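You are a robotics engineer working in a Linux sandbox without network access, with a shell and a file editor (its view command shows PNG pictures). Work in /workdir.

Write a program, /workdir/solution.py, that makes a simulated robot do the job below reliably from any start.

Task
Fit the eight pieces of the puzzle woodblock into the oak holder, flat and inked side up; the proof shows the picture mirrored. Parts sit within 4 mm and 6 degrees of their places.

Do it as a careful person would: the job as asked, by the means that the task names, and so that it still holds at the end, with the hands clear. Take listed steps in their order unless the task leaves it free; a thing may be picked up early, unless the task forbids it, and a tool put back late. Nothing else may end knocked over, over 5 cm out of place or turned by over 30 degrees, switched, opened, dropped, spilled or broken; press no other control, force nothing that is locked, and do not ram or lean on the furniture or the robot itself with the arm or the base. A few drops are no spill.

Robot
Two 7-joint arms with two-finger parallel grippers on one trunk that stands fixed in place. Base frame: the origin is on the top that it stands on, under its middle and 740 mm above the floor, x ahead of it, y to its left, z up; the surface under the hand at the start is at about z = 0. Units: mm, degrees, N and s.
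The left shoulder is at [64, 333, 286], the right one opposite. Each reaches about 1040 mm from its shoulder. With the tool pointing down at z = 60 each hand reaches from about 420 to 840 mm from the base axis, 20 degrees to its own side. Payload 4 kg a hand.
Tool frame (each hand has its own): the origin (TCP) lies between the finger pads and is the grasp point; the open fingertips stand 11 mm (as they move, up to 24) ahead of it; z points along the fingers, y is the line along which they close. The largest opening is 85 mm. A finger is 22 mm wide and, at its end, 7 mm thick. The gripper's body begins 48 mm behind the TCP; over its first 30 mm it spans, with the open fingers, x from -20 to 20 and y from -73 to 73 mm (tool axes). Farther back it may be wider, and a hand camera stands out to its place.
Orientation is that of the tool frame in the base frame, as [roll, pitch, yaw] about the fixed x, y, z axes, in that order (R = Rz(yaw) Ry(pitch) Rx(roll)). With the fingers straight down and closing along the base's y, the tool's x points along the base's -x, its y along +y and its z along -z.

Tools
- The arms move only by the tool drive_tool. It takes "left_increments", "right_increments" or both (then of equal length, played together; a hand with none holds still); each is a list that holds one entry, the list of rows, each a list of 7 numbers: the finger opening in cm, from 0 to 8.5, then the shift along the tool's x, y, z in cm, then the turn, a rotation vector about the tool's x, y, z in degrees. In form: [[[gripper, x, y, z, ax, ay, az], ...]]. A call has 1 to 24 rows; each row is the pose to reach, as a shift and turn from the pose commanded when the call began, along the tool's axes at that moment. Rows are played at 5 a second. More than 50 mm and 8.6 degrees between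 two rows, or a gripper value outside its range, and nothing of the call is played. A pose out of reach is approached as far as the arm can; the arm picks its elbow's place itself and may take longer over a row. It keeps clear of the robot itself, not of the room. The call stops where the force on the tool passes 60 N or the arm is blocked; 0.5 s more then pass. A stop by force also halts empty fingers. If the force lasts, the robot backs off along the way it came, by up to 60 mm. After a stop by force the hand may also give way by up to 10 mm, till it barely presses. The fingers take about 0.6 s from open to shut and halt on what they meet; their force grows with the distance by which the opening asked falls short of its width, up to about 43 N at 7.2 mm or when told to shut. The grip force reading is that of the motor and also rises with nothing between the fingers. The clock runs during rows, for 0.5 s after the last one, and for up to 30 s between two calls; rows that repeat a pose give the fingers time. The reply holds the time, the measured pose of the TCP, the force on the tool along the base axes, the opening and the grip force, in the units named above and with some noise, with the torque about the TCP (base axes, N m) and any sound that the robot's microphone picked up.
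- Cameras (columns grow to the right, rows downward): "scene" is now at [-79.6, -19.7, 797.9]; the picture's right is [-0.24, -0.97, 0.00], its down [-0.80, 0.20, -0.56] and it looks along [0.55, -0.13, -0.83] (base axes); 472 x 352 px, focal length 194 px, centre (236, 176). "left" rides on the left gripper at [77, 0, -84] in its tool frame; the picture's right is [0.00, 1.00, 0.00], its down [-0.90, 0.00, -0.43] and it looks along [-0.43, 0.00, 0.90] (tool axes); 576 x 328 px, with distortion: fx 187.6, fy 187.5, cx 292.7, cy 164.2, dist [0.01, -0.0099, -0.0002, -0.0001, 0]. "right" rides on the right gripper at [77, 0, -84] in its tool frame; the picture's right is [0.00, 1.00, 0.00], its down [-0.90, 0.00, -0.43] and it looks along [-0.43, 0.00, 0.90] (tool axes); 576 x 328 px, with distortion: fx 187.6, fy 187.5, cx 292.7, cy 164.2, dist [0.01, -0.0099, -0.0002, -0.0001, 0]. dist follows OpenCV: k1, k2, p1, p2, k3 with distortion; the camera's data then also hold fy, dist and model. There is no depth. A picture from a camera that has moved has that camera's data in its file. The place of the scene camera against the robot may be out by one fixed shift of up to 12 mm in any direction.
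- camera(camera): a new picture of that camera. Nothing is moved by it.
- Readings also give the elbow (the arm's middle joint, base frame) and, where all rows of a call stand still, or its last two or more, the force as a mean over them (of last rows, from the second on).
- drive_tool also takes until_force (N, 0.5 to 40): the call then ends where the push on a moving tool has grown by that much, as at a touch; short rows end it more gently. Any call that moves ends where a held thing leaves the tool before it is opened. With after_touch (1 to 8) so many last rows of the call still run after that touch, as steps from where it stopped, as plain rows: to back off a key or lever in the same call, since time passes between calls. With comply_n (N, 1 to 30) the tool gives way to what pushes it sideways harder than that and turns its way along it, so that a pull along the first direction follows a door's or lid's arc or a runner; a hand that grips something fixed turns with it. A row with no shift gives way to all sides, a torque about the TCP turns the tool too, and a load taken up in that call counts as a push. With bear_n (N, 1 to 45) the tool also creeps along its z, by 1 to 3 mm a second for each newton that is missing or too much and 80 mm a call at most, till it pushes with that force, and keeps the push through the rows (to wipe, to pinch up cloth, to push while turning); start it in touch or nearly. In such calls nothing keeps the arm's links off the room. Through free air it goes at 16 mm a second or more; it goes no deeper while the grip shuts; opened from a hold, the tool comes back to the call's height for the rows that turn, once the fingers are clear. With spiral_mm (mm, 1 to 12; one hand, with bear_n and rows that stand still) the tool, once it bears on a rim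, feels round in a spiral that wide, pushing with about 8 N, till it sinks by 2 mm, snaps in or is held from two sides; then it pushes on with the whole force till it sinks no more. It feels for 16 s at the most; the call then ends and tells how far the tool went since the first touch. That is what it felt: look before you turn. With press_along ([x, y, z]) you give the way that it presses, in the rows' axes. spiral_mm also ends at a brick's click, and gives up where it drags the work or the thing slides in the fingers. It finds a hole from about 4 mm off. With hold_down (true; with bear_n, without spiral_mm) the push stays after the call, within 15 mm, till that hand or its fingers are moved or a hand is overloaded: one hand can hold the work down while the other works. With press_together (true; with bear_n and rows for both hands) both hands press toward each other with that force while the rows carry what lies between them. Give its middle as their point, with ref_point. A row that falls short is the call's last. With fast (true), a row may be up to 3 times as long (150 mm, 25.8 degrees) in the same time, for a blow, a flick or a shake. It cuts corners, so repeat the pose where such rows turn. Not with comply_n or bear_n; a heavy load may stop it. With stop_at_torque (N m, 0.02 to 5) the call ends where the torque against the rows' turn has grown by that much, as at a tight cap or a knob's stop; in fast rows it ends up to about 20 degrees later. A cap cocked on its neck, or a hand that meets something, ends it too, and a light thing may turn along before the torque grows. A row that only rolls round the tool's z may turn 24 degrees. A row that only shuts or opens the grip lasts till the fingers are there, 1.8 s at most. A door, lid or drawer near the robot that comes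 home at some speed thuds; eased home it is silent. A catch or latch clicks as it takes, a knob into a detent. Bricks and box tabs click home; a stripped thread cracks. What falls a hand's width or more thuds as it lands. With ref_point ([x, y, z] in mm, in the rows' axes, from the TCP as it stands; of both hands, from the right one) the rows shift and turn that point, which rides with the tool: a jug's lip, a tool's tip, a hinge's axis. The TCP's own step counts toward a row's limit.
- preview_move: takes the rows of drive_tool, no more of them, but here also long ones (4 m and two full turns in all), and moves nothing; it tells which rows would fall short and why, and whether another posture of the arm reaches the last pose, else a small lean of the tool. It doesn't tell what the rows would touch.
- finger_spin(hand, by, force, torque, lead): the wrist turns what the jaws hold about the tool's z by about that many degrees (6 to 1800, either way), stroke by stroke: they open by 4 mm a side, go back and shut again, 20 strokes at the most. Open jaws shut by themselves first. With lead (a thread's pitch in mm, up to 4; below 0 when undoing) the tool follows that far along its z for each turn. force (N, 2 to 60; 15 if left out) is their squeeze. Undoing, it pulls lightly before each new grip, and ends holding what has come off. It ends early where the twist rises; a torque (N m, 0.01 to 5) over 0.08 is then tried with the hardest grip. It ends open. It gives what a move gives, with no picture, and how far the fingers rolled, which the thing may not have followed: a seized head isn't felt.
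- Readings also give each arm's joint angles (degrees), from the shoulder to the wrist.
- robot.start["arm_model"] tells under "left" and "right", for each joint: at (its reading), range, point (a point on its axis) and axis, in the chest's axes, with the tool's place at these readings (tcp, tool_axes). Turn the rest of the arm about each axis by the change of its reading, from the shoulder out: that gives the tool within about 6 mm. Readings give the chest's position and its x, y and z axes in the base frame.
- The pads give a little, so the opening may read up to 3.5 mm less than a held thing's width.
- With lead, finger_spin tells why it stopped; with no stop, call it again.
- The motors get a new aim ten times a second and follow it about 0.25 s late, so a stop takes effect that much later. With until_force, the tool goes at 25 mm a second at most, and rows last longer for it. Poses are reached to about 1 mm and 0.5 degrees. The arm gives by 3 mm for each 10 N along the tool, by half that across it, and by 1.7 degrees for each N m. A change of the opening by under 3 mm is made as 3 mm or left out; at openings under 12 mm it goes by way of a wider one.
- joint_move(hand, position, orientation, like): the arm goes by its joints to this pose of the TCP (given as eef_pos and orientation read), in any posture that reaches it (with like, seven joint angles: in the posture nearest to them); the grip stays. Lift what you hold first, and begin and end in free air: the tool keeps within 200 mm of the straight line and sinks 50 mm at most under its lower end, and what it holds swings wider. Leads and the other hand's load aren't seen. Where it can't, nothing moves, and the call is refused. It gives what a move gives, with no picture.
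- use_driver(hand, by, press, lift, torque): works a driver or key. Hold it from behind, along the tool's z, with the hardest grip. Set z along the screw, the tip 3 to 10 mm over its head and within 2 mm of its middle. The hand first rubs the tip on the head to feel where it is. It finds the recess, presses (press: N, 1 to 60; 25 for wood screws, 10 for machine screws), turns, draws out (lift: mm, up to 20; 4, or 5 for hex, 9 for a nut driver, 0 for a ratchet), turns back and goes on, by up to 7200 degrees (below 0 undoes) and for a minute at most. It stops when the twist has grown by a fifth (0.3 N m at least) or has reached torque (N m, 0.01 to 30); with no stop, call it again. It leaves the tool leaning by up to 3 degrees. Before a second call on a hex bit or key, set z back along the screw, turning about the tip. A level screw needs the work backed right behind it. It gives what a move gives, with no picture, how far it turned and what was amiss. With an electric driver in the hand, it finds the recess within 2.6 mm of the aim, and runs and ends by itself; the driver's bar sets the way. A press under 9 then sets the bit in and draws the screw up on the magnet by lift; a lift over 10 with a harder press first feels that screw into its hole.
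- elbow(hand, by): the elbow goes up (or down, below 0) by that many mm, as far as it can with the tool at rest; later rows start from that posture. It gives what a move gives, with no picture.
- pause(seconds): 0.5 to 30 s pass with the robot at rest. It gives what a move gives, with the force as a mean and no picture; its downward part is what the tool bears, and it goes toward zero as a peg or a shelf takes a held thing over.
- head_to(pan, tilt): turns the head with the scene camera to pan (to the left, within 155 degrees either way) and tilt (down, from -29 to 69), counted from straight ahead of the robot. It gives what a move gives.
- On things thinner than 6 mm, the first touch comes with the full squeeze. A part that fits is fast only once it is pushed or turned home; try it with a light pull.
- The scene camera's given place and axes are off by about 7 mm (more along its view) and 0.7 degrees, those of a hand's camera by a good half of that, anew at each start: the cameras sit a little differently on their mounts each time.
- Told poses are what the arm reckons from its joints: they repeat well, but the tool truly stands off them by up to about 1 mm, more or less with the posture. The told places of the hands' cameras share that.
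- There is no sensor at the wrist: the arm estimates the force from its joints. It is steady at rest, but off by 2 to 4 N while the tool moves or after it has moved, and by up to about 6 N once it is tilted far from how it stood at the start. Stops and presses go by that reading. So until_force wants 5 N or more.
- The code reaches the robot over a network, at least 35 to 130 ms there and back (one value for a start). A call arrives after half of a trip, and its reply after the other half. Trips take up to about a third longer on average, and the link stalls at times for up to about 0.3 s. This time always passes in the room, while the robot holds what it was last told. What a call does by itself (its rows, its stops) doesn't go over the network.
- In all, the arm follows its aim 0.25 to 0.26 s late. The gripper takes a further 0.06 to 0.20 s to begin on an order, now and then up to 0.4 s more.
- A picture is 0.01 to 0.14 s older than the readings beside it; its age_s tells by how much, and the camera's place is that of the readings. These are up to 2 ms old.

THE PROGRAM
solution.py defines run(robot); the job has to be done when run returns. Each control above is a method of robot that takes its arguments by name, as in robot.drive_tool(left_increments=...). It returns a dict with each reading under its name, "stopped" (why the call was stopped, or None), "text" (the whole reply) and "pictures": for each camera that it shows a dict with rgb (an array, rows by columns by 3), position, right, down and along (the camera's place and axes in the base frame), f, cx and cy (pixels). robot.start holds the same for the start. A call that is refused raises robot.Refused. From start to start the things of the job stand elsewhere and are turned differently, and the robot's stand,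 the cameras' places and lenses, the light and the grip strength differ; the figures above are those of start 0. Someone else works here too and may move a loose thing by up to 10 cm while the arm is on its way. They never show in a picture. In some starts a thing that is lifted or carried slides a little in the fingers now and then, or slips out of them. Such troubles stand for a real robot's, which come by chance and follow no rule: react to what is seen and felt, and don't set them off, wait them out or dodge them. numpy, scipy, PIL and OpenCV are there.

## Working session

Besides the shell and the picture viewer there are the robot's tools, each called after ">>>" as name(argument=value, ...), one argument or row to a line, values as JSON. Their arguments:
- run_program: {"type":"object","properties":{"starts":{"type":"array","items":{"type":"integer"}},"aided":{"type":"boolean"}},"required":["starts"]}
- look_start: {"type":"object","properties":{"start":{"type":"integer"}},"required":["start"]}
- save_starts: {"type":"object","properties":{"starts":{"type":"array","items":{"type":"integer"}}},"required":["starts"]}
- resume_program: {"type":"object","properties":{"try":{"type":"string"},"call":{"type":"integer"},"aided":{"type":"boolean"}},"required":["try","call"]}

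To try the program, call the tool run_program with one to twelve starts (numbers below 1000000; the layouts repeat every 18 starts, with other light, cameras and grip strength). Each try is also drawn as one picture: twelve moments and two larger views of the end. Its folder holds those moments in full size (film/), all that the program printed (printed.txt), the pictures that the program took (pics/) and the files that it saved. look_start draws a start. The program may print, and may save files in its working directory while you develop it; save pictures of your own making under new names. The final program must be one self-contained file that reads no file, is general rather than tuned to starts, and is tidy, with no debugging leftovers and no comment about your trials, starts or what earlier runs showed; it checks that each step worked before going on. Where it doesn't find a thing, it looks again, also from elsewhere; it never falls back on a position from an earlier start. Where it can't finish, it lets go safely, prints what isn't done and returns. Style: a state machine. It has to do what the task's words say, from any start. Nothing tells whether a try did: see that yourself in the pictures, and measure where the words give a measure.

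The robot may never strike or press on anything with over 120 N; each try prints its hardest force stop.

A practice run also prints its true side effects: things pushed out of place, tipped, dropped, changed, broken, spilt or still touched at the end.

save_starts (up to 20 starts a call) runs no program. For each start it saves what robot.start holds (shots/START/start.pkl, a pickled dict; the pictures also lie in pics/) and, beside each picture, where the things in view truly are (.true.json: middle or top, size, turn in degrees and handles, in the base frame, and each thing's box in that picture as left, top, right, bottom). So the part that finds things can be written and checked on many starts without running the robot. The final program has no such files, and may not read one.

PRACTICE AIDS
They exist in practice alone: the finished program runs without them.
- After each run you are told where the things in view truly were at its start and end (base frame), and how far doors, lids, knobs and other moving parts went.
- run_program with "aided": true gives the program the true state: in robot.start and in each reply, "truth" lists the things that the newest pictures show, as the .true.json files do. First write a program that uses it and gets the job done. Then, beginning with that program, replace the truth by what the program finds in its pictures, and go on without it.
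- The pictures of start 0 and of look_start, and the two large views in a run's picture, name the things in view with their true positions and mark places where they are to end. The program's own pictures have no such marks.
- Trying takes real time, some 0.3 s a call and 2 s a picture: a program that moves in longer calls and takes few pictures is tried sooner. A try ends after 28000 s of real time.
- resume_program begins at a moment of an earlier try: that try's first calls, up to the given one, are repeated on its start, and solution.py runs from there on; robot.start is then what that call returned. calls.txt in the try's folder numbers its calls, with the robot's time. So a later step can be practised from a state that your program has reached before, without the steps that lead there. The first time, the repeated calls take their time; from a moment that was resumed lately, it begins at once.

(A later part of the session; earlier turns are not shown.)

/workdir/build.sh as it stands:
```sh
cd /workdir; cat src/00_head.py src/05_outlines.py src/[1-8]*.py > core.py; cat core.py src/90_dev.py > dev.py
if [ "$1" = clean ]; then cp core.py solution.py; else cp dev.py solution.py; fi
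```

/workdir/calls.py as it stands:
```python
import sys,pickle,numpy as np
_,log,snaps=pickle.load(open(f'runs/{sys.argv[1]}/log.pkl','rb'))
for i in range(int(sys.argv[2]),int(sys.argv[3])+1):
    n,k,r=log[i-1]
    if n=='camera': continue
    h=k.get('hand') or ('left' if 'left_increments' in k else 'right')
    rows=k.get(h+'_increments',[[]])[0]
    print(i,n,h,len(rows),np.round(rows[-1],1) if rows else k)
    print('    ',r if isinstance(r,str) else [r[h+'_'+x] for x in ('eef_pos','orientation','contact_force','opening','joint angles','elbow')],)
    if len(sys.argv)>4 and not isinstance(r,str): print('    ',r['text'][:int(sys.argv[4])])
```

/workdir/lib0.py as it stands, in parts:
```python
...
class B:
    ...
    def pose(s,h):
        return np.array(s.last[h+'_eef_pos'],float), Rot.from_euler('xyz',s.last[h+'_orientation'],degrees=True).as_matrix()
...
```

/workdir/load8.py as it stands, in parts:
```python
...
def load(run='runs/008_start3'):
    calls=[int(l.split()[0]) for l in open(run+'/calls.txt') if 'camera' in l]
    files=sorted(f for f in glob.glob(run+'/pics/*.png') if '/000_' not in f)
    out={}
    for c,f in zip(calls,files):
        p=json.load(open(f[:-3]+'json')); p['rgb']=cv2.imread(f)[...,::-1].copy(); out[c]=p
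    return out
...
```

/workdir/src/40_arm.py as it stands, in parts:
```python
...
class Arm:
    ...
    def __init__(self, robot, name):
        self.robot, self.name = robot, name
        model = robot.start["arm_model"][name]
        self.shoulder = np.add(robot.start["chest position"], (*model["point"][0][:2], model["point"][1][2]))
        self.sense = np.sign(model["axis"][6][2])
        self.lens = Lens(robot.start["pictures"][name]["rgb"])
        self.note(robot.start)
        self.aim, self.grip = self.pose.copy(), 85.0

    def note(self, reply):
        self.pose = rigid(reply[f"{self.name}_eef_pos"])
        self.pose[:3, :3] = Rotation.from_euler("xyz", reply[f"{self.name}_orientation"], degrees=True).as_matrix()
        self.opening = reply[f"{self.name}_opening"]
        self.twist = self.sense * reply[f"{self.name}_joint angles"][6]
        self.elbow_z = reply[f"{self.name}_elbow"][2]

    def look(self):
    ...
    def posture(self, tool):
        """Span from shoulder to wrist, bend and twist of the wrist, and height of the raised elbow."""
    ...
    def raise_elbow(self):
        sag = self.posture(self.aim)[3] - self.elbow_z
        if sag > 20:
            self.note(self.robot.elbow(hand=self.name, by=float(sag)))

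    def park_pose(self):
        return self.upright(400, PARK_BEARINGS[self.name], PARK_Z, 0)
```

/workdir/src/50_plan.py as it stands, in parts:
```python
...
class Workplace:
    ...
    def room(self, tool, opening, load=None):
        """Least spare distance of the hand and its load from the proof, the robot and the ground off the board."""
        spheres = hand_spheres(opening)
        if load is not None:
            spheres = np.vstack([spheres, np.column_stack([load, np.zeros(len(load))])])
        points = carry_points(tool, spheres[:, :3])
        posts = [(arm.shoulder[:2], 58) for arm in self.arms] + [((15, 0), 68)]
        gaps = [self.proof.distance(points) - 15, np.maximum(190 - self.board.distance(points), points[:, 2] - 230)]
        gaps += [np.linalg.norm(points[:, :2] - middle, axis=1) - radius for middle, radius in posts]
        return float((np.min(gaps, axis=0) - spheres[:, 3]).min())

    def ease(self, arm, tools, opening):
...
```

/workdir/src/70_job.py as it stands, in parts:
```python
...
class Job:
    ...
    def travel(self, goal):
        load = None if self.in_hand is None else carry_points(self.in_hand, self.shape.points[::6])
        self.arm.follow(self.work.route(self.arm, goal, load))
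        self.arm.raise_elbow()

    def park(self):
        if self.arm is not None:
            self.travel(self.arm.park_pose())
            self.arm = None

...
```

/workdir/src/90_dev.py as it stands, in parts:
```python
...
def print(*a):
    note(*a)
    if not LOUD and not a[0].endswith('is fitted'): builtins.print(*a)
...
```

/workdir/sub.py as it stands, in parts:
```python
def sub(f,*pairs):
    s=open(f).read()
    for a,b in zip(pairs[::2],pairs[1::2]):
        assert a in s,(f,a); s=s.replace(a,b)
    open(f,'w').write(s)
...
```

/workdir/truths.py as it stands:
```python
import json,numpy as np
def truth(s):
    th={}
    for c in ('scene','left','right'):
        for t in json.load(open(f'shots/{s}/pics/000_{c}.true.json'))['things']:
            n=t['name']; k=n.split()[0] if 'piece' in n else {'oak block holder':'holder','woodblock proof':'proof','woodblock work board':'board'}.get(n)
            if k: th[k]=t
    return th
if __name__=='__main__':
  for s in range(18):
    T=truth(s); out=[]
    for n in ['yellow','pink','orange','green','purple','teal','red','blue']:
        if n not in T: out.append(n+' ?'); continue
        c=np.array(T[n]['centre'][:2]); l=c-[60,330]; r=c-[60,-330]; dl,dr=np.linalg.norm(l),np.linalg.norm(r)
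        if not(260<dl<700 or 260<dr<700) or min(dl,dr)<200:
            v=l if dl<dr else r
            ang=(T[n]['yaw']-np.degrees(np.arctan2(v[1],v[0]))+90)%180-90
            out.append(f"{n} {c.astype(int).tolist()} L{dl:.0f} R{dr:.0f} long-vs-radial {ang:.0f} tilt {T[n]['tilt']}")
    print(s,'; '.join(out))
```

```bash
cd /workdir && cat src/20_vision.py src/30_scene.py
```

```text
# ------------------------------------------------------------------ vision

class Lens:
    """What is learnt about one camera: its colour cast and how it sits on its mount."""

    def __init__(self, rgb):
        pixels = cv2.resize(rgb, None, fx=0.25, fy=0.25, interpolation=cv2.INTER_AREA).reshape(-1, 3) + 1.0
        pixels = pixels[(pixels.min(1) > 50) & (pixels.max(1) < 250)]
        tints, cast = np.log(pixels[:, [0, 2]] / pixels[:, 1:2]), np.zeros(2)
        for width in (0.12, 0.08, 0.05, 0.04, 0.04):
            weight = np.exp(-((tints - cast) ** 2).sum(1) / (2 * width ** 2))
            cast = weight @ tints / (weight.sum() + 1e-9)
        self.white = np.float32(np.exp([cast[0], 0, cast[1]]))
        self.pose = np.eye(4)
        self.calibrated = False


class View:
    """One picture with its camera. `pose` is this picture's own small deviation from the told place."""

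    def __init__(self, picture, lens, tool=None, opening=85.0):
        self.lens, self.tool, self.opening, self.pose = lens, tool, opening, np.eye(4)
        self.rgb = np.float32(picture["rgb"]) / lens.white
        self.hsv = cv2.cvtColor(cv2.GaussianBlur(self.rgb, (0, 0), 0.6) / 255, cv2.COLOR_RGB2HSV)
        self.told = rigid(picture["position"])
        axes = np.column_stack([picture["right"], picture["down"], picture["along"]])
        self.told[:3, :3] = Rotation.from_matrix(axes).as_matrix()
        self.focal = np.array([picture["f"], picture.get("fy", picture["f"])], float)
        self.centre = np.array([picture["cx"], picture["cy"]], float)
        self.warp = np.array(picture.get("dist", np.zeros(5)), float)
        self.masks = {}

    def camera(self):
        return self.told @ self.lens.pose @ self.pose

    def bend(self, flat):
        k1, k2, p1, p2, k3 = self.warp
        x, y = flat[..., 0], flat[..., 1]
        r2 = x * x + y * y
        gain = 1 + r2 * (k1 + r2 * (k2 + r2 * k3))
        return np.stack([x * gain + 2 * p1 * x * y + p2 * (r2 + 2 * x * x),
                         y * gain + p1 * (r2 + 2 * y * y) + 2 * p2 * x * y], -1)

    def project(self, points):
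        """Pixels of points in the base frame; what lies far out of view lands outside the picture."""
        local = carry_points(inverse(self.camera()), points)
        flat = local[..., :2] / np.maximum(local[..., 2:], 1e-3)
        spread = np.maximum(np.linalg.norm(flat, axis=-1, keepdims=True) / 2, 1)
        return self.bend(flat / spread) * self.focal + self.centre

    def ground(self, pixel, height):
        """Where a pixel's ray meets a level plane, or None."""
        bent = (np.array(pixel, float) - self.centre) / self.focal
        flat = bent.copy()
        for _ in range(4):
            flat += bent - self.bend(flat)
        camera = self.camera()
        ray = camera[:3, :3] @ (*flat, 1)
        return camera[:3, 3] + ray * (height - camera[2, 3]) / ray[2] if ray[2] < -0.1 else None

    def mask(self, colour, sheen=True):
        """1 where the colour shows; with sheen, also where a highlight has paled it."""
        if (colour, sheen) not in self.masks:
            hue, spread, rise, palest, dullest, purest, darkest = COLOURS[colour]
            h, s, v = np.moveaxis(self.hsv, -1, 0)
            self.masks[colour, sheen] = np.float32((np.abs(wrap(h - hue - rise * (s - 0.7))) < spread) & (v > darkest)
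                                                   & (s > (palest if sheen else dullest)) & (s < purest))
        return self.masks[colour, sheen]

    def clear(self, covers=()):
        """1 where the picture shows neither the gripper nor one of the covering bodies."""
        hidden = np.zeros(self.rgb.shape[:2], np.uint8)
        shapes = [carry_points(body.pose, solid(body.shape.outline, -depth))
                  for body in covers for depth in np.linspace(0, body.shape.thickness, 7)]
        if self.tool is not None:
            half, tip = self.opening / 2, tip_ahead(self.opening)
            inner = 0.73 * half
            finger = np.array([(half, tip - 2), (half + 7, tip - 2), (half + 7, tip - 11), (half + 12, tip - 11),
                               (half + 12, tip - 37), (half + 31, tip - 42), (half + 35, tip - 50), (85, -70),
                               (0, -70), (0, -48), (min(inner, 22), -48), (inner, tip - 53), (inner, tip - 25)])
            for side in (1, -1):
                shapes.append(carry_points(self.tool, np.column_stack(
                    [np.full(len(finger), 11), side * finger[:, 0], finger[:, 1]])))
        for shape in shapes:
            cv2.fillPoly(hidden, [np.int32(np.round(self.project(shape)))], 1)
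        margin = 7 if self.lens.calibrated else 21
        return np.float32(1 - cv2.dilate(hidden, cv2.getStructuringElement(cv2.MORPH_ELLIPSE, (margin, margin))))

    def evidence(self, colour):
        """+1 where this colour shows, -1 where another does, 0 where the gripper is in the way."""
        return (2 * self.mask(colour) - 1) * self.clear()

    def overhead(self, image, middle, half, height, step):
        """An image of this view, redrawn on a level square: rows along y, columns along x."""
        axis = np.arange(-math.ceil(half / step), math.ceil(half / step) + 1) * step
        x, y = np.meshgrid(middle[0] + axis, middle[1] + axis)
        return sample(image, self.project(np.stack([x, y, np.full_like(x, height)], -1)))


def sample(image, pixels):
    """Bilinear samples at an array (rows, columns, 2) of pixels; 0 outside the image."""
    return cv2.remap(image, np.float32(pixels), None, cv2.INTER_LINEAR, borderValue=0)


class Edges:
    """Where a body's outline truly runs in a view, measured across the outline as it is now posed.

    With a reach (px) the edge is the step in the colour mask; without, it is taken from the
    blend of the colours on its two sides, to a fraction of a pixel.
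    """

    def __init__(self, view, body, clear, reach=0):
        self.view, self.body, shape = view, body, body.shape
        pixels = view.project(body.rim())
        tangents = np.cross((0, 0, 1), shape.normals)
        along = view.project(carry_points(body.pose, shape.points + 0.2 * tangents)) - pixels
        spacing = np.linalg.norm(along, axis=1) + 1e-9
        across = np.column_stack([-along[:, 1], along[:, 0]]) / spacing[:, None]
        feet = view.project(carry_points(body.pose, shape.points - np.outer(shape.walls, (0, 0, 1))))
        wall = ((feet - pixels) * across).sum(1)

        def profile(image, offsets):
            return sample(image, pixels[:, None] + offsets[None, :, None] * across[:, None])

        visible = profile(clear, np.array([-3.0, 0, 3])).min(1) > 0.99
        if reach:
            offsets = np.arange(-reach - 3.0, reach + 3.1, 0.5)
            step = ndimage.correlate1d(profile(view.mask(shape.colour), offsets), [1] * 6 + [0] + [-1] * 6, axis=1) / 6
            step = (step * (1 - 0.3 * np.abs(offsets) / reach) * (profile(clear, offsets) > 0.99))[:, 6:-6]
            shift, weight = offsets[6:-6][step.argmax(1)], np.float32(step.max(1) > 0.4)
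            self.usable = visible
        else:
            colours = profile(view.rgb, np.arange(-2.75, 2.8, 0.5))
            inner, outer = colours[:, :2].mean(1), colours[:, -2:].mean(1)
            shade = outer / (np.linalg.norm(outer, axis=1, keepdims=True) + 1e-6)
            axis = inner - outer - (0.7 if shape.hollow else 0.88) * ((inner - outer) * shade).sum(1, keepdims=True) * shade
            axis /= np.linalg.norm(axis, axis=1, keepdims=True) + 1e-6
            contrast = ((inner - outer) * axis).sum(1) + 1e-6
            share = ((colours - outer[:, None]) * axis[:, None]).sum(2) / contrast[:, None]
            shift = np.clip(share[:, 2:-2], -0.15, 1.15).sum(1) * 0.5 - 2
            ragged = np.abs(np.diff(np.clip(share, -0.1, 1.1), axis=1)).sum(1) - 1
            coloured = profile(view.mask(shape.colour), np.array([-3.0, -2.0])).mean(1) > 0.5
            self.usable = visible & shape.smooth
            weight = (coloured & (ragged < 0.9)) * np.clip((contrast - 8) / 25, 0, 1)
            weight = weight * np.where((wall > 0.3) & (wall < 3.5), 0.3, 1)
        self.across, self.found = across, pixels + shift[:, None] * across
        self.shift, self.weight = shift, weight * self.usable * np.sqrt(np.minimum(spacing * 4, 1))

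    def support(self):
        """Share of the outline in view that an edge in the picture bears out."""
        found = self.shift[self.weight > 0.02]
        swell = np.clip(np.median(found), -EDGE_SWELL, EDGE_SWELL) if len(found) else 0
        return float(np.exp(-((found - swell) / 0.9) ** 2).sum() / max(self.usable.sum(), 20))

    def equations(self):
        """Misfits (px) with their derivatives by the body's pose and by the camera's."""
        rim, camera = self.body.rim(), self.view.camera()
        misfit = ((self.view.project(rim) - self.found) * self.across).sum(1)
        local = carry_points(inverse(camera), rim)
        depth = np.maximum(local[:, 2:], 1)
        slope = np.column_stack([self.across, -(self.across * local[:, :2] / depth).sum(1)])
        slope *= self.view.focal[0] / depth
        pull = slope @ camera[:3, :3].T
        return (misfit, np.hstack([pull, np.radians(np.cross(rim - self.body.place, pull))]),
                -np.hstack([slope, np.radians(np.cross(local, slope))]))


def adjust(pairs, doubts, reaches, covers=()):
    """Fits poses to the pictures by their edges; returns the last Edges of each pair.

    pairs: (view, body) to measure. doubts: for each body, lens or view that may change, the standard
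    deviations of its present pose (3 shifts, 3 turns). reaches: the search widths of the rounds.
    Each outline may seem a little swollen or shrunk all round, as bright and dark things do.
    """
    slot = {item: slice(6 * i, 6 * i + 6) for i, item in enumerate(doubts)}
    stiffness = 1 / np.concatenate([np.array(doubt, float) for doubt in doubts.values()]) ** 2
    moved = np.zeros(len(stiffness))
    clear = [view.clear([c for c in covers if c is not body and c.place[2] > body.place[2] + 4])
             for view, body in pairs]
    for reach in reaches:
        measured = [Edges(view, body, free, reach) for (view, body), free in zip(pairs, clear)]
        noise = 0.5 + 0.4 * reach
        for _ in range(3):
            normal, gradient = np.diag(stiffness), stiffness * moved
            for edges in measured:
                misfit, by_body, by_camera = edges.equations()
                jacobian = np.zeros((len(misfit), len(moved)))
                for item, part in ((edges.body, by_body), (edges.view, by_camera), (edges.view.lens, by_camera)):
                    if item in slot:
                        jacobian[:, slot[item]] = part
                weight = (edges.weight / noise) ** 2 / (1 + (misfit / (0.7 * noise)) ** 2)
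                swell, total = weight @ jacobian, weight.sum() + 1 / EDGE_SWELL ** 2
                normal += jacobian.T @ (jacobian * weight[:, None]) - np.outer(swell, swell) / total
                gradient += jacobian.T @ (misfit * weight) - swell * (misfit @ weight) / total
            change = -np.linalg.solve(normal, gradient)
            moved += change
            for item, part in slot.items():
                shift, turn = change[part][:3], change[part][3:]
                if isinstance(item, Body):
                    item.pose = rigid(item.place + shift, turn) @ rigid(-item.place) @ item.pose
                else:
                    item.pose = item.pose @ rigid(shift, turn)
    return [Edges(view, body, free) for (view, body), free in zip(pairs, clear)]


def matches(view, shape, middle, half, height, count):
    """The best (score, pose) of a level shape within a square, with clearly different yaws."""
    image = view.overhead(view.evidence(shape.colour), middle, half + shape.radius + 12, height, MATCH_STEP)
    found = []
    for yaw, stencil in shape.templates():
        scores = cv2.matchTemplate(image, stencil, cv2.TM_CCORR)
        _, score, _, cell = cv2.minMaxLoc(scores)
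        shift = (np.array(cell) - (len(scores) - 1) / 2) * MATCH_STEP
        found.append((score, yaw, level(*(middle[:2] + shift), height, yaw)))
    best = []
    for score, yaw, pose in sorted(found, key=lambda entry: -entry[0]):
        if score > 0.25 and all(abs(wrap(yaw - yaw_of(other))) > 25 for _, other in best):
            best.append((score, pose))
    return [entry for entry in best[:count] if entry[0] > best[0][0] - 0.2]


def best_fit(view, shape, guesses, doubt, reaches, covers=()):
    """Fits the shape from each guessed pose; returns (merit, body) of the best, merit from 0 to 1."""
    best = (0.0, None)
    for guess in guesses:
        body = Body(shape, guess)
        edges, = adjust([(view, body)], {body: doubt}, reaches, covers)
        inside = view.project(carry_points(body.pose, shape.interior))[None]
        shown = sample(view.clear([c for c in covers if c.place[2] > body.place[2] + 4]), inside) > 0.99
        filled = (sample(view.mask(shape.colour), inside) * shown).sum() / max(shown.sum(), 1)
        seen = edges.usable.sum() / shape.smooth.sum()
        merit = edges.support() * min(1.0, filled / 0.75) * min(1.0, seen / (0.2 if shape.hollow else 0.4))
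        if merit > best[0]:
            best = (merit, body)
    return best


def blobs(view, shape, height):
    """Places of the patches of a shape's colour that are about its size."""
    count, _, stats, middles = cv2.connectedComponentsWithStats(np.uint8(view.mask(shape.colour, sheen=False)))
    places = []
    for i in range(1, count):
        corners = [view.ground(middles[i] + step, height) for step in ((0, 0), (1, 0), (0, 1))]
        if stats[i, cv2.CC_STAT_AREA] >= 12 and all(corner is not None for corner in corners):
            pixel = np.linalg.norm(np.cross(corners[1] - corners[0], corners[2] - corners[0]))
            if 0.2 < stats[i, cv2.CC_STAT_AREA] * pixel / shape.area < 3:
                places.append(corners[0])
    return places


# ------------------------------------------------------------ the workplace

PIECES = {colour: Shape(colour, np.array([pair.split(",") for pair in text.split()], float) / 10, THICKNESS)
          for colour, text in OUTLINES.items()}
HOLDER = Shape("oak", rectangle(*HOLDER_SIZE), RIM_Z - BOARD_Z, rectangle(*OPENING_SIZE))


class Proof:
    """The card that shows the picture mirrored and enlarged. It leans back along its y."""

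    SCALE, LEAN, MIDDLE_Z, HALF_WIDTH, HEIGHT, DEPTH = 1.46, math.radians(30), 140, 160, 240, 110

    def __init__(self, pose):
        self.pose = pose

    @classmethod
    def on_card(cls, points):
        x, y = np.asarray(points, float).T
        return np.column_stack([x, y * math.sin(cls.LEAN), cls.MIDDLE_Z + y * math.cos(cls.LEAN)])

    @classmethod
    def find(cls, view, near):
        """Searches for the place where the card's colours fit the picture; None if they fit nowhere."""
        middle, yaw, score = near[:2], 0, 0
        for half, step, turns, count in ((450, 25, range(0, 360, 20), 4), (30, 5, range(-15, 16, 5), 16)):
            axis = np.arange(-half, half + 1, step)
            places = solid(middle + np.stack(np.meshgrid(axis, axis), -1).reshape(-1, 2))
            scores = np.zeros((len(turns), len(places)))
            for (i, turn), (colour, shape) in itertools.product(enumerate(turns), PIECES.items()):
                spots = shape.interior[np.linspace(0, len(shape.interior) - 1, count).astype(int), :2] + shape.home
                spots = carry_points(level(0, 0, 0, yaw + turn), cls.on_card(spots * (-cls.SCALE, cls.SCALE)))
                scores[i] += sample(view.mask(colour, False), view.project(places[:, None] + spots)).mean(1) / len(PIECES)
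            i, j = np.unravel_index(scores.argmax(), scores.shape)
            middle, yaw, score = places[j, :2], yaw + turns[i], scores[i, j]
        return cls(level(*middle, 0, yaw)) if score > 0.4 else None

    def corners(self):
        return carry_points(self.pose, self.on_card(rectangle(2 * self.HALF_WIDTH, 2 * self.DEPTH)))

    def distance(self, points):
        """How far points stay outside the card and its stand."""
        x, y, z = np.moveaxis(carry_points(inverse(self.pose), points), -1, 0)
        before = (z - self.MIDDLE_Z) * math.sin(self.LEAN) - y * math.cos(self.LEAN)
        return np.max([before, np.abs(x) - self.HALF_WIDTH, z - self.HEIGHT, y - self.DEPTH], axis=0)


class Board:
    """The work board: a rectangle of bare wood round the holder."""

    def __init__(self, view, holder):
        step, half = 5, 600
        wood = view.overhead(view.mask("wood"), holder.place, half, BOARD_Z, step)
        wood = cv2.morphologyEx(np.uint8(wood > 0.5), cv2.MORPH_OPEN, np.ones((5, 5), np.uint8))
        cv2.circle(wood, (half // step, half // step), int(HOLDER.radius / step), 1, -1)
        labels = cv2.connectedComponents(wood)[1]
        cells = np.argwhere(labels == labels[half // step, half // step])[:, ::-1]
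        points = cells * step - half
        points = points[np.linalg.norm(points, axis=1) > HOLDER.radius + step] + holder.place[:2]
        local = np.vstack([carry_points(inverse(holder.pose), solid(points))[:, :2], HOLDER.outline])
        low, high = np.percentile(local, (0.3, 99.7), axis=0)
        self.pose, self.half = levelled(holder.pose @ rigid((*(low + high) / 2, 0)), BOARD_Z), (high - low) / 2

    def distance(self, points):
        """How far points lie beyond the board's edge, seen from above; negative on it."""
        return (np.abs(carry_points(inverse(self.pose), points)[..., :2]) - self.half).max(-1)

    def grid(self, step, margin):
        x, y = (np.linspace(-half, half, 1 + round(2 * half / step)) for half in np.maximum(self.half - margin, 0))
        return carry_points(self.pose, solid(np.stack(np.meshgrid(x, y), -1).reshape(-1, 2)))
```

```bash
cd /workdir && grep -n "orange" runs/013_start5/trace.txt | cut -c1-200 | tail -50
```

```text
4:      #14 observe orange(164.5 304.9 27.0 yaw -19.3 tilt 0.0) blue(146.0 -85.1 27.0 yaw 101.1 tilt 0.0)
6:      #14 observe orange(164.5 305.1 27.0 yaw -18.5 tilt 0.0) yellow(274.9 302.6 27.9 yaw -120.1 tilt 8.6) blue(146.0 -85.2 27.0 yaw 101.2 tilt 0.0)
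26:      #43 observe orange(164.4 304.1 27.0 yaw -18.6 tilt 0.0) red(241.6 -115.6 27.0 yaw 8.4 tilt 0.0) blue(145.5 -85.7 27.0 yaw 101.5 tilt 0.0)
31:      #43 best_fit orange n1 r5 merit 0.00 
100:      #140 observe orange(164.7 303.4 27.0 yaw -18.9 tilt 0.0) yellow(272.2 296.8 27.0 yaw -123.8 tilt 0.0)
103:      #142 observe orange(164.8 303.3 27.0 yaw -18.2 tilt 0.0) yellow(272.0 296.6 27.0 yaw -123.9 tilt 0.0)
120:#168 t=253 PICK orange right
122:PICK orange: the right arm did not get there (it fell short)
123:#170 t=257 RECOVER orange right
124:RECOVER orange: the right arm did not get there (it fell short)
125:#172 t=262 RECOVER orange right
126:#172 t=262 CHOOSE orange right
127:#172 t=262 PICK orange right
129:PICK orange: the right arm did not get there (it fell short)
130:#174 t=264 RECOVER orange right
131:#174 t=264 CHOOSE orange right
132:#174 t=264 PICK orange right
134:      #177 observe orange(165.4 303.9 27.0 yaw -19.0 tilt 0.0) green(183.8 508.7 26.1 yaw -44.6 tilt 15.5)
136:#183 t=275 SET_ASIDE orange right
139:#188 t=289 CHOOSE orange right
140:#188 t=289 PICK orange right
142:      #190 observe orange(217.1 285.8 27.0 yaw -19.0 tilt 0.0)
144:#196 t=298 CARRY orange right
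145:#197 t=301 INSERT orange right
151:#205 t=310 VERIFY orange right
153:#206 t=310 PRESS orange right
156:#214 t=322 VERIFY orange right
158:orange is fitted
159:#215 t=322 CHOOSE orange right
```

```bash
cd /workdir && sed -n 115,142p runs/013_start5/trace.txt | cut -c1-200; python calls.py 013_start5 168 176 700
```

```text
      #161 feel left 4.9 z 55.9
#167 t=253 VERIFY yellow right
      #168 see_in_holder [ 0.23 -0.24 -0.39] z 32.0..32.0 felt True holder (240.2 109.8 23.0 yaw -89.6 tilt 0.0)
yellow is fitted
#168 t=253 CHOOSE yellow right
#168 t=253 PICK orange right
      #168 best_grasp cost 6.6 right lean 0 roll 0 w 43.5 at [-0.23  0.66] fits True twist -80
PICK orange: the right arm did not get there (it fell short)
#170 t=257 RECOVER orange right
RECOVER orange: the right arm did not get there (it fell short)
#172 t=262 RECOVER orange right
#172 t=262 CHOOSE orange right
#172 t=262 PICK orange right
      #172 best_grasp cost 12.3 right lean 0 roll 0 w 43.5 at [-0.23  0.66] fits True twist -80
PICK orange: the right arm did not get there (it fell short)
#174 t=264 RECOVER orange right
#174 t=264 CHOOSE orange right
#174 t=264 PICK orange right
      #174 best_grasp cost 13.7 right lean -10 roll 0 w 43.5 at [3.38 1.9 ] fits False twist -71
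      #177 observe orange(165.4 303.9 27.0 yaw -19.0 tilt 0.0) green(183.8 508.7 26.1 yaw -44.6 tilt 15.5)
      #179 feel left 0.0 z 42.3
#183 t=275 SET_ASIDE orange right
      #185 stop: stopped in row 12 (right hand): the force on the tool changed by as much as was asked; the
      #185 feel left 10.8 z 42.3
#188 t=289 CHOOSE orange right
#188 t=289 PICK orange right
      #188 best_grasp cost 6.6 right lean 0 roll 0 w 48.8 at [-0.16  0.  ] fits True twist -4
      #190 observe orange(217.1 285.8 27.0 yaw -19.0 tilt 0.0)
169 drive_tool right 9 [  6.1   7.2 -17.1   2.9  -0.   -0.   59.6]
     [[179.6, 285.3, 89.4], [179.7, -0.2, 6.8], [0.0, 1.3, -1.2], 61.2, [79.1, 54.5, 0.2, 60.3, 0.1, 65.5, -72.3], [130.2, 5.0, 529.9]]
     t: 255.6
left_eef_pos: [387.3, 559.5, 349.7]
left_orientation: [180.0, 0.0, 35.2]
left_contact_force: [1.0, 1.0, -0.5]
left_torque: [-0.17, -0.02, 0.01]
left_opening: 84.8
left_gripper_force: 0.0
left_joint angles: [6.7, 16.0, 56.6, 86.3, -13.4, 84.9, 14.8]
left_elbow: [181.1, 324.0, 689.1]
right_eef_pos: [179.6, 285.3, 89.4]
right_orientation: [179.7, -0.2, 6.8]
right_contact_force: [0.0, 1.3, -1.2]
right_torque: [0.06, -0.13, -0.06]
right_opening: 61.2
right_gripper_force: 0.1
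right_joint angles: [79.1, 54.5, 0.2, 60.3, 0.1, 65.5, -72.3]
right_elbow: [130.2, 5.0, 529.9]
right hand out of reach, approached as far as the arm can: row 8 (row 8: the arm would meet the other arm; short by 23.0 
170 drive_tool right 3 [ 6.1  0.   0.   0.   0.   0.  -0. ]
     [[180.0, 285.2, 89.9], [179.8, -0.2, 6.9], [0.4, 1.5, -0.9], 61.2, [79.0, 54.4, 0.1, 60.4, 0.2, 65.4, -72.1], [129.9, 5.1, 531.0]]
     t: 256.9
left_eef_pos: [387.4, 559.5, 349.7]
left_orientation: [180.0, 0.0, 35.2]
left_contact_force: [0.9, 0.9, -0.4]
left_mean force: [1.0, 0.89, -0.48]
left_torque: [-0.17, -0.03, 0.0]
left_opening: 84.8
left_gripper_force: 0.1
left_joint angles: [6.7, 16.0, 56.6, 86.3, -13.4, 84.9, 14.8]
left_elbow: [181.1, 324.0, 689.1]
right_eef_pos: [180.0, 285.2, 89.9]
right_orientation: [179.8, -0.2, 6.9]
right_contact_force: [0.4, 1.5, -0.9]
right_mean force: [0.45, 1.47, -0.98]
right_torque: [0.02, -0.05, -0.07]
right_opening: 61.2
right_gripper_force: 0.1
right_joint angles: [79.0, 54.4, 0.1, 60.4, 0.2, 65.4, -72.1]
right_elbow: [129.9, 5.1, 531.0]
right joints allow a turn about the tool's z of:
171 drive_tool right 3 [ 6.1  0.   0.  -3.  -0.  -0.   0. ]
     [[179.9, 284.9, 111.8], [179.8, -0.2, 6.9], [-1.1, 2.1, -2.0], 61.2, [55.5, 73.1, -79.2, 57.5, 70.2, 90.6, -104.5], [296.0, -5.8, 414.0]]
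     t: 260.5
left_eef_pos: [387.4, 559.4, 349.7]
left_orientation: [180.0, 0.0, 35.2]
left_contact_force: [1.0, 0.7, -0.4]
left_torque: [-0.12, -0.03, 0.01]
left_opening: 84.8
left_gripper_force: 0.1
left_joint angles: [6.7, 16.0, 56.6, 86.3, -13.4, 84.9, 14.8]
left_elbow: [181.1, 324.0, 689.1]
right_eef_pos: [179.9, 284.9, 111.8]
right_orientation: [179.8, -0.2, 6.9]
right_contact_force: [-1.1, 2.1, -2.0]
right_torque: [-0.18, -0.2, -0.07]
right_opening: 61.2
right_gripper_force: 0.0
right_joint angles: [55.5, 73.1, -79.2, 57.5, 70.2, 90.6, -104.5]
right_elbow: [296.0, -5.8, 414.0]
right hand out of reach, approached as far as the arm can: row 2 (row 2: the arm would meet the other arm; short b
172 drive_tool right 3 [ 6.1  0.   0.   0.  -0.  -0.   0. ]
     [[179.8, 285.1, 112.1], [179.8, -0.3, 6.9], [-1.1, 2.1, -2.0], 61.2, [55.5, 73.1, -79.1, 57.4, 70.2, 90.5, -104.5], [295.0, -6.0, 413.9]]
     t: 261.7
left_eef_pos: [387.4, 559.4, 349.7]
left_orientation: [180.0, 0.0, 35.2]
left_contact_force: [1.1, 1.0, -0.5]
left_mean force: [1.02, 0.87, -0.46]
left_torque: [-0.16, -0.02, 0.0]
left_opening: 84.8
left_gripper_force: 0.1
left_joint angles: [6.7, 16.0, 56.6, 86.3, -13.4, 84.9, 14.8]
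left_elbow: [181.1, 324.0, 689.1]
right_eef_pos: [179.8, 285.1, 112.1]
right_orientation: [179.8, -0.3, 6.9]
right_contact_force: [-1.1, 2.1, -2.0]
right_mean force: [-1.12, 2.09, -2.04]
right_torque: [-0.18, -0.2, -0.07]
right_opening: 61.2
right_gripper_force: 0.0
right_joint angles: [55.5, 73.1, -79.1, 57.4, 70.2, 90.5, -104.5]
right_elbow: [295.0, -6.0, 413.9]
right joints allow a turn about the too
173 drive_tool right 2 [ 6.1 -1.3 -2.1  2.4  0.2 -0.3  6.1]
     [[179.8, 285.1, 112.0], [179.8, -0.3, 6.9], [-1.1, 2.0, -2.0], 61.2, [55.5, 73.1, -79.1, 57.4, 70.2, 90.5, -104.5], [295.0, -6.0, 413.9]]
     t: 262.6
left_eef_pos: [387.4, 559.4, 349.7]
left_orientation: [180.0, 0.0, 35.2]
left_contact_force: [1.0, 0.8, -0.5]
left_torque: [-0.14, -0.02, 0.01]
left_opening: 84.8
left_gripper_force: 0.0
left_joint angles: [6.7, 16.0, 56.6, 86.3, -13.4, 84.9, 14.8]
left_elbow: [181.1, 324.0, 689.1]
right_eef_pos: [179.8, 285.1, 112.0]
right_orientation: [179.8, -0.3, 6.9]
right_contact_force: [-1.1, 2.0, -2.0]
right_torque: [-0.17, -0.2, -0.06]
right_opening: 61.2
right_gripper_force: 0.0
right_joint angles: [55.5, 73.1, -79.1, 57.4, 70.2, 90.5, -104.5]
right_elbow: [295.0, -6.0, 413.9]
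right hand out of reach, approached as far as the arm can: row 1 (row 1: the arm would meet the other arm; short b
174 drive_tool right 3 [ 6.1  0.   0.   0.  -0.   0.  -0. ]
     [[179.8, 285.1, 112.0], [179.8, -0.3, 6.9], [-1.2, 2.0, -2.0], 61.2, [55.5, 73.1, -79.1, 57.4, 70.2, 90.5, -104.5], [295.0, -6.0, 413.9]]
     t: 263.8
left_eef_pos: [387.4, 559.5, 349.7]
left_orientation: [180.0, 0.0, 35.2]
left_contact_force: [0.9, 1.0, -0.6]
left_mean force: [1.02, 0.89, -0.48]
left_torque: [-0.16, -0.04, 0.01]
left_opening: 84.8
left_gripper_force: 0.1
left_joint angles: [6.7, 16.0, 56.6, 86.3, -13.4, 84.9, 14.8]
left_elbow: [181.1, 324.0, 689.1]
right_eef_pos: [179.8, 285.1, 112.0]
right_orientation: [179.8, -0.3, 6.9]
right_contact_force: [-1.2, 2.0, -2.0]
right_mean force: [-1.14, 2.07, -2.03]
right_torque: [-0.16, -0.21, -0.06]
right_opening: 61.2
right_gripper_force: 0.0
right_joint angles: [55.5, 73.1, -79.1, 57.4, 70.2, 90.5, -104.5]
right_elbow: [295.0, -6.0, 413.9]
right joints allow a turn about the t
175 drive_tool right 3 [  6.1  -0.1  -1.9   2.6   0.7 -10.3   6.1]
     [[176.8, 304.2, 86.8], [179.9, 10.1, 0.6], [0.6, 0.7, -2.2], 61.2, [54.9, 78.1, -81.0, 49.0, 65.2, 89.0, -102.5], [305.0, -0.1, 379.1]]
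     t: 265.1
left_eef_pos: [387.4, 559.5, 349.8]
left_orientation: [180.0, 0.0, 35.2]
left_contact_force: [0.9, 0.9, -0.5]
left_torque: [-0.16, -0.03, 0.01]
left_opening: 84.8
left_gripper_force: 0.1
left_joint angles: [6.7, 16.0, 56.6, 86.3, -13.4, 84.9, 14.8]
left_elbow: [181.1, 324.0, 689.1]
right_eef_pos: [176.8, 304.2, 86.8]
right_orientation: [179.9, 10.1, 0.6]
right_contact_force: [0.6, 0.7, -2.2]
right_torque: [0.12, 0.23, -0.08]
right_opening: 61.2
right_gripper_force: 0.0
right_joint angles: [54.9, 78.1, -81.0, 49.0, 65.2, 89.0, -102.5]
right_elbow: [305.0, -0.1, 379.1]
right joints allow a turn about the tool's z of: [80.0, -140.0]
chest position: [-0.1, -0.0, 285.8]
chest axes: [[1.0
176 elbow right 0 {'hand': 'right', 'by': 120.75014508992626}
     [[176.2, 304.0, 86.6], [179.9, 10.1, 0.7], [1.2, 2.5, -2.2], 61.2, [68.8, 60.8, -17.0, 50.2, 5.2, 72.6, -78.5], [197.8, 9.0, 492.9]]
     t: 268.2
left_eef_pos: [387.4, 559.4, 349.7]
left_orientation: [180.0, 0.0, 35.2]
left_contact_force: [1.1, 0.9, -0.5]
left_torque: [-0.16, 0.0, 0.01]
left_opening: 84.8
left_gripper_force: 0.1
left_joint angles: [6.7, 16.0, 56.6, 86.3, -13.4, 84.9, 14.8]
left_elbow: [181.1, 324.0, 689.1]
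right_eef_pos: [176.2, 304.0, 86.6]
right_orientation: [179.9, 10.1, 0.7]
right_contact_force: [1.2, 2.5, -2.2]
right_torque: [-0.31, 0.3, -0.12]
right_opening: 61.2
right_gripper_force: 0.0
right_joint angles: [68.8, 60.8, -17.0, 50.2, 5.2, 72.6, -78.5]
right_elbow: [197.8, 9.0, 492.9]
chest position: [-0.1, -0.0, 285.8]
chest axes: [[1.0, 0.0, 0.0], [0.0, 1.0, 0.0], [0.0, 0.0, 1.0]]
head pan, tilt: [19.9,
```

```bash
cd /workdir && grep -n -B8 -A14 "no way to grasp" runs/013_start1/trace.txt | cut -c1-220; echo ------; grep -n -B5 -A16 "^PICK purple" runs/013_start4/trace.txt | cut -c1-200; echo -----; grep -n -B5 -A22 "^CARRY purple" runs/013_start5/trace.txt | cut -c1-200
```

```text
77-      #113 stop: stopped in row 8 (left hand): the force on the tool changed by as much as was asked; the c
78-      #113 feel left 5.0 z 56.0
79-#119 t=177 VERIFY blue left
80-      #120 see_in_holder [ 0.39 -0.03  0.43] z 32.0..32.0 felt True holder (341.1 10.3 23.0 yaw -89.9 tilt 0.0)
81-blue is fitted
82-#120 t=177 CHOOSE blue left
83-#120 t=177 PICK pink left
84-      #120 best_grasp none
85:PICK pink: there is no way to grasp the piece
86-#120 t=177 RECOVER pink left
87-#120 t=177 CHOOSE pink left
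88-#120 t=177 FIND pink left
89-#122 t=182 FIND pink 
90-      #124 observe purple(447.2 -300.3 27.0 yaw -11.6 tilt 0.0) pink(464.3 -210.7 27.0 yaw -89.2 tilt 0.0)
91-#124 t=184 FIND pink right
92-#124 t=184 CHOOSE pink right
93-#124 t=184 PICK pink right
94-      #124 best_grasp cost 20.0 right lean 0 roll 6 w 52.3 at [-13.    -9.54] fits False twist -114
95-      #127 observe purple(447.1 -300.2 27.0 yaw -11.4 tilt 0.0) pink(464.3 -210.6 27.0 yaw -89.4 tilt 0.0)
96-      #130 feel left 0.0 z 37.1
97-#135 t=200 SET_ASIDE pink right
98-      #137 stop: stopped in row 11 (right hand): the force on the tool changed by as much as was asked; the
99-      #137 feel left 9.8 z 37.4
------
149-      #213 observe -
150-      #213 calibrate right [1.14 2.03 2.39] [ 0.39 -0.36 -0.17] holder (340.0 110.8 23.0 yaw -89.9 tilt 0.0)
151-      #215 observe purple(501.0 -260.1 26.7 yaw 15.4 tilt 14.0)
152-      #217 feel left 0.0 z 41.2
153-      #220 stop: stopped in row 7 (right hand): the held thing left the tool; the commanded pose is now the
154:PICK purple: the right arm did not get there (stopped in row 7 (right hand): the held thing left the tool; the commanded pose is now the measured one)
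155-#220 t=306 RECOVER purple right
156-#222 t=308 CHOOSE purple right
157-#222 t=308 FIND purple right
158-      #224 observe purple(518.2 -258.8 23.7 yaw 9.2 tilt 6.1)
159-#224 t=310 FIND purple right
160-#224 t=310 CHOOSE purple right
161-#224 t=310 PICK purple right
162-      #224 best_grasp cost 9.7 right lean 0 roll 0 w 34.1 at [18.    3.25] fits True twist 2
163-      #226 observe purple(518.4 -258.6 23.6 yaw 8.5 tilt 9.7)
164-      #228 feel left 0.0 z 37.5
165-#232 t=318 CARRY purple right
166-#234 t=325 INSERT purple right
167-      #235 best_fit oak n1 r8 merit 0.67 (340.7 110.2 22.5 yaw -90.1 tilt 0.2)
168-      #235 best_fit oak n1 r12 merit 0.44 (315.1 83.3 23.0 yaw 0.3 tilt 0.2)
169-      #235 see_over_holder at [ 0.06 -0.21  0.23] entry [-2.88 -8.49  0.95] clear 0.89 of 2.78 bottom 44.4..44.7 inhand [-0.4  0.6 -0.1] [-0.2  0.5  0. ]
170-      #237 best_fit oak n1 r8 merit 0.80 (340.4 110.9 22.5 yaw -89.9 tilt 0.2)
-----
185-      #246 best_grasp cost 2.7 right lean 0 roll 0 w 34.1 at [9.   3.24] fits True twist 90
186-      #249 observe purple(393.7 -241.8 27.0 yaw -76.8 tilt 0.0)
187-      #251 feel left 0.0 z 44.0
188-#255 t=384 CARRY purple right
189-      #256 stop: stopped in row 9 (right hand): the held thing left the tool; the commanded pose is now the
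190:CARRY purple: the right arm did not get there (stopped in row 9 (right hand): the held thing left the tool; the commanded pose is now the measured one)
191-#256 t=386 RECOVER purple right
192-#258 t=388 CHOOSE purple right
193-#258 t=388 FIND purple right
194-      #260 observe purple(314.6 -90.2 27.0 yaw -82.5 tilt 0.0)
195-#260 t=389 FIND purple right
196-#260 t=389 CHOOSE purple right
197-#260 t=389 PICK purple right
198-      #260 best_grasp cost 0.1 right lean 0 roll 0 w 34.1 at [9.   3.24] fits True twist 56
199-      #262 observe purple(314.7 -90.1 27.0 yaw -82.7 tilt 0.0)
200-      #264 feel left 0.0 z 43.8
201-#268 t=397 CARRY purple right
202-#269 t=399 INSERT purple right
203-      #270 see_over_holder at [-0.05  0.82 -0.04] entry [-2.96 -7.74  0.84] clear 0.25 of 2.81 bottom 43.6..43.9 inhand [0.1 0.2 0.1] [-0.1  0.   0.1]
204-      #272 see_over_holder at [-3.7  -8.05  0.84] entry [-2.92 -7.59  0.8 ] clear 2.99 of 2.82 bottom 35.4..35.7 inhand [0.2 0.5 0.1] [-0.1  0.   0.2]
205-      #273 stop: stopped in row 11 (right hand): the force on the tool changed by as much as was asked; the
206-      #273 feel left 9.5 z 55.3
207-      #274 see_over_holder at [-2.95 -7.62  0.8 ] entry [-2.88 -7.51  0.79] clear 2.91 of 2.83 bottom 19.6..20.0 inhand [0.6 0.1 0.1] [-0.1 -0.   0.1]
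208-#277 t=408 VERIFY purple right
209-      #278 see_in_holder [-3.27 -8.98 -0.02] z 32.0..32.0 felt False holder (239.4 109.8 23.0 yaw -89.7 tilt 0.0)
210-#278 t=408 PRESS purple right
211-      #281 stop: stopped in row 7 (right hand): the force on the tool changed by as much as was asked; the 
212-      #281 feel left 4.8 z 55.8
```

```bash
cd /workdir && cat sub.py; cat t_plan.py | head -60; python - <<'E'
import pickle
for r in ('013_start1','013_start2','013_start4','013_start5','013_start6','013_start7','012_start0'):
    st,log,sn=pickle.load(open(f'runs/{r}/log.pkl','rb'))
    for i,(n,kw,rep) in enumerate(log[:6]):
        if n=='camera':
            rep=log[i-1][2]; print(r,rep['left_elbow'],rep['right_elbow'],rep['left_joint angles'],rep['right_joint angles']); break
E
```

```text
def sub(f,*pairs):
    s=open(f).read()
    for a,b in zip(pairs[::2],pairs[1::2]):
        assert a in s,(f,a); s=s.replace(a,b)
    open(f,'w').write(s)
def cut(f,start,end,new):
    s=open(f).read(); i=s.index(start); j=s.index(end,i+1) if end else len(s); open(f,'w').write(s[:i]+new+s[j:])
from core import *
import pickle,time
from truths import truth
class R: 
    class Refused(Exception): pass
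for s in range(18):
    st=pickle.load(open(f'shots/{s}/start.pkl','rb')); T=truth(s); r=R(); r.start=st; j=Job(r)
    p=st['pictures']['scene']; v=View(p,Lens(p['rgb']))
    H=level(*T['holder']['centre'][:2],23,T['holder']['yaw']) if 'holder' in T else level(340,10,23,-90)
    h=Body(HOLDER,H); b=Board(v,h); b.pose=levelled(H@rigid((0,20,0)),9); b.half=np.array([390,135])
    w=j.work=Workplace(j.arms,h,Proof(levelled(H@rigid((100,247,0)),0)),b); j.asides=0
    for a in j.arms:
        if s<2: print(a.name,a.twist,np.round(a.posture(a.pose),1),a.elbow_z)
        a.lens.calibrated=True; a.twist=0; a.aim=a.park_pose()
    for n,sh in PIECES.items():
        if n in T: w.loose[n]=Body(sh,level(*T[n]['centre'][:2],27,T[n]['yaw'])@rigid((*-(sh.outline.max(0)+sh.outline.min(0))/2,0)))
    out=[]; t0=time.time()
    for n in FITTING:
        if n not in w.loose: out.append(n+'?'); continue
        c=j.best_grasp(w.loose[n])
        if c is None: out.append(n+':NONE')
        else:
            j.arm=c[1]; out.append(f"{n[:3]}:{c[1].name[0]}{c[0]:.0f}"+(f"/l{c[2].lean}" if c[2].lean else '')+(f"/r{c[2].roll}" if c[2].roll else '')+('' if c[3] else '/STAGE'))
            try: w.route(c[1],backed(w.loose[n].pose@c[2].tool,45))
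            except Setback: out.append('NOROUTE')
        del w.loose[n]
    print(s,' '.join(out),round(time.time()-t0,1))
013_start1 [146.0, 362.1, 697.0] [120.0, -420.9, 692.0] [-16.7, 12.2, 23.8, 85.5, -5.1, 83.4, 5.8] [-53.1, 15.4, -37.3, 83.8, 9.2, 83.9, -9.2]
013_start2 [132.9, 378.0, 697.0] [136.1, -376.0, 697.1] [-29.9, 11.9, 7.0, 85.2, -1.6, 83.1, 1.7] [-27.6, 12.3, -2.7, 84.7, 0.3, 83.2, -0.1]
013_start4 [132.9, 378.0, 697.9] [125.0, -406.1, 693.9] [-30.0, 11.8, 6.7, 85.2, -1.5, 82.9, 1.8] [-46.1, 14.2, -27.4, 83.9, 6.4, 83.5, -6.3]
013_start5 [104.0, 429.2, 692.1] [136.1, -374.1, 696.9] [-62.5, 15.5, -36.8, 83.7, 9.3, 84.0, -9.4] [-26.5, 12.1, -1.8, 84.8, 0.5, 83.0, -0.5]
013_start6 [141.9, 367.0, 697.1] [159.0, -334.1, 694.9] [-20.8, 12.1, 18.4, 85.3, -3.9, 83.3, 4.4] [1.7, 13.1, 34.8, 85.6, -7.3, 83.9, 8.0]
013_start7 [161.1, 344.1, 694.1] [150.0, -344.1, 697.1] [-3.8, 13.4, 40.8, 86.0, -8.8, 83.7, 9.8] [-5.1, 12.1, 25.6, 85.8, -5.1, 83.1, 5.8]
012_start0 [187.0, 318.9, 686.8] [144.0, -360.9, 697.1] [9.0, 16.9, 60.5, 86.4, -14.7, 85.4, 16.6] [-16.9, 12.1, 10.7, 85.0, -2.3, 83.3, 2.5]
```

```bash
cd /workdir && python - <<'E'
from sub import *
sub('src/40_arm.py',
"""        self.aim, self.grip = self.pose.copy(), 85.0
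""","""        self.aim, self.grip, self.parked_elbow = self.pose.copy(), 85.0, self.elbow
""",
"""        self.elbow_z = reply[f"{self.name}_elbow"][2]
""","""        self.elbow = np.array(reply[f"{self.name}_elbow"], float)
""",
"self.posture(self.aim)[3] - self.elbow_z","self.posture(self.aim)[3] - self.elbow[2]",
"""    def park_pose(self):""","""    def beside_upper_arm(self, points):
        \"\"\"How far points stay off the upper arm as it stands when parked.\"\"\"
        bone = self.parked_elbow - self.shoulder
        along = np.clip((points - self.shoulder) @ bone / (bone @ bone), 0, 1)
        return np.linalg.norm(points - self.shoulder - along[:, None] * bone, axis=1) - 48

    def park_pose(self):""")
sub('src/50_plan.py',
"""        gaps += [np.linalg.norm(points[:, :2] - middle, axis=1) - radius for middle, radius in posts]
""","""        gaps += [np.linalg.norm(points[:, :2] - middle, axis=1) - radius for middle, radius in posts]
        gaps += [arm.beside_upper_arm(points) for arm in self.arms]
""")
sub('src/70_job.py',
"""            self.travel(self.arm.park_pose())
            self.arm = None""","""            self.travel(self.arm.park_pose())
            self.arm.parked_elbow, self.arm = self.arm.elbow, None""",
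"""            arm.raise_elbow()
        for gaze""","""            arm.raise_elbow()
            arm.parked_elbow = arm.elbow
        for gaze""")
sub('t_plan.py',"a.elbow_z","a.elbow","a.aim=a.park_pose()","a.aim=a.park_pose(); a.parked_elbow=np.array([181,324*(1 if a.name=='left' else -1),689.])")
E
sh build.sh; export OMP_NUM_THREADS=1; python t_plan.py
```

```text
left -134.7 [ 569.2   75.5 -130.8  667.1] [165.  185.9 666.7]
right -141.0 [ 563.3   74.9 -155.2  669.8] [ 249.9 -342.   661. ]
0 red:r21/l-10/r6/STAGE blu:r1 pin:r3 yel:r1 ora:r0 gre:r2 pur:r2 tea:r1 0.1
left -140.8 [ 582.6   82.7 -147.7  678.3] [214.  285.8 675.1]
right 136.4 [507.7  73.7 176.1 696.7] [ 227.  -524.   619.9]
1 red:r4 blu:l5 pin:l5 yel:l1 ora:l1 gre:r2 pur:r15/l10/STAGE tea:l3 0.2
2 red:l5 blu:l3 pin:l1 yel:l3 ora:l2 gre:l3 pur:r6 tea:l3 0.2
3 red:r8 blu:l5 pin:l2 yel:l1 ora:l0 gre:l12/l-10/STAGE pur:l17/l-20/STAGE tea:l1 0.2
4 red:l5 blu:l3 pin:l1 yel:l5 ora:l3 gre:l0 pur:r6 tea:l3 0.2
5 red:l13/STAGE blu:l6 pin:l2 yel:r4 ora:r14/l-10/STAGE gre:l16/l-30/STAGE pur:r3 tea:l5 0.4
6 red:l8 blu:l3 pin:l4 yel:l3 ora:r4 gre:l3 pur:l15/l10/STAGE tea:l3 0.2
7 red:r5 blu:l4 pin:l0 yel:l3 ora:l1 gre:l3 pur:l0 tea:l2 0.1
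8 red:r5 blu:r2 pin:r1 yel:r1 ora:r5 gre:r2 pur:r7 tea:r1 0.2
9 red:r5 blu:r1 pin:r1 yel:l3 ora:l0 gre:l2 pur:l1 tea:l2 0.1
10 red:r7 blu:l4 pin:l3 yel:r3 ora:r3 gre:l15/l-30/STAGE pur:l4 tea:l1 0.2
11 red:r3 blu:r1 pin:r1 yel:r4 ora:r2 gre:r3 pur:r16/l30/STAGE tea:r0 0.1
12 red:l12/STAGE blu:l12/STAGE pin:r2 yel:l15/l-20/STAGE ora:l10/STAGE gre:l11/l-10/STAGE pur:l3 tea:l11/STAGE 0.5
13 red:r6 blu:r14/l-10/STAGE pin:r3 yel:r3 ora:l4 gre:l14/l-30/STAGE pur:l3 tea:l3 0.3
14 red:r4 blu:l5 pin:l3 yel:l4 ora:l5 gre:l13/l-20/STAGE pur:l3 tea:l2 0.2
15 red:r8 blu:l4 pin:l1 yel:l3 ora:l2 gre:l2 pur:l0 tea:l2 0.2
16 red:l3 blu:l5 pin:l2 yel:l14/l-30/STAGE ora:r2 gre:l14/l-20/STAGE pur:l2 tea:l2 0.2
17 red:r16/l-30/STAGE blu:r2 pin:r1 yel:r4 ora:r1 gre:r3 pur:r2 tea:r1 0.1
```

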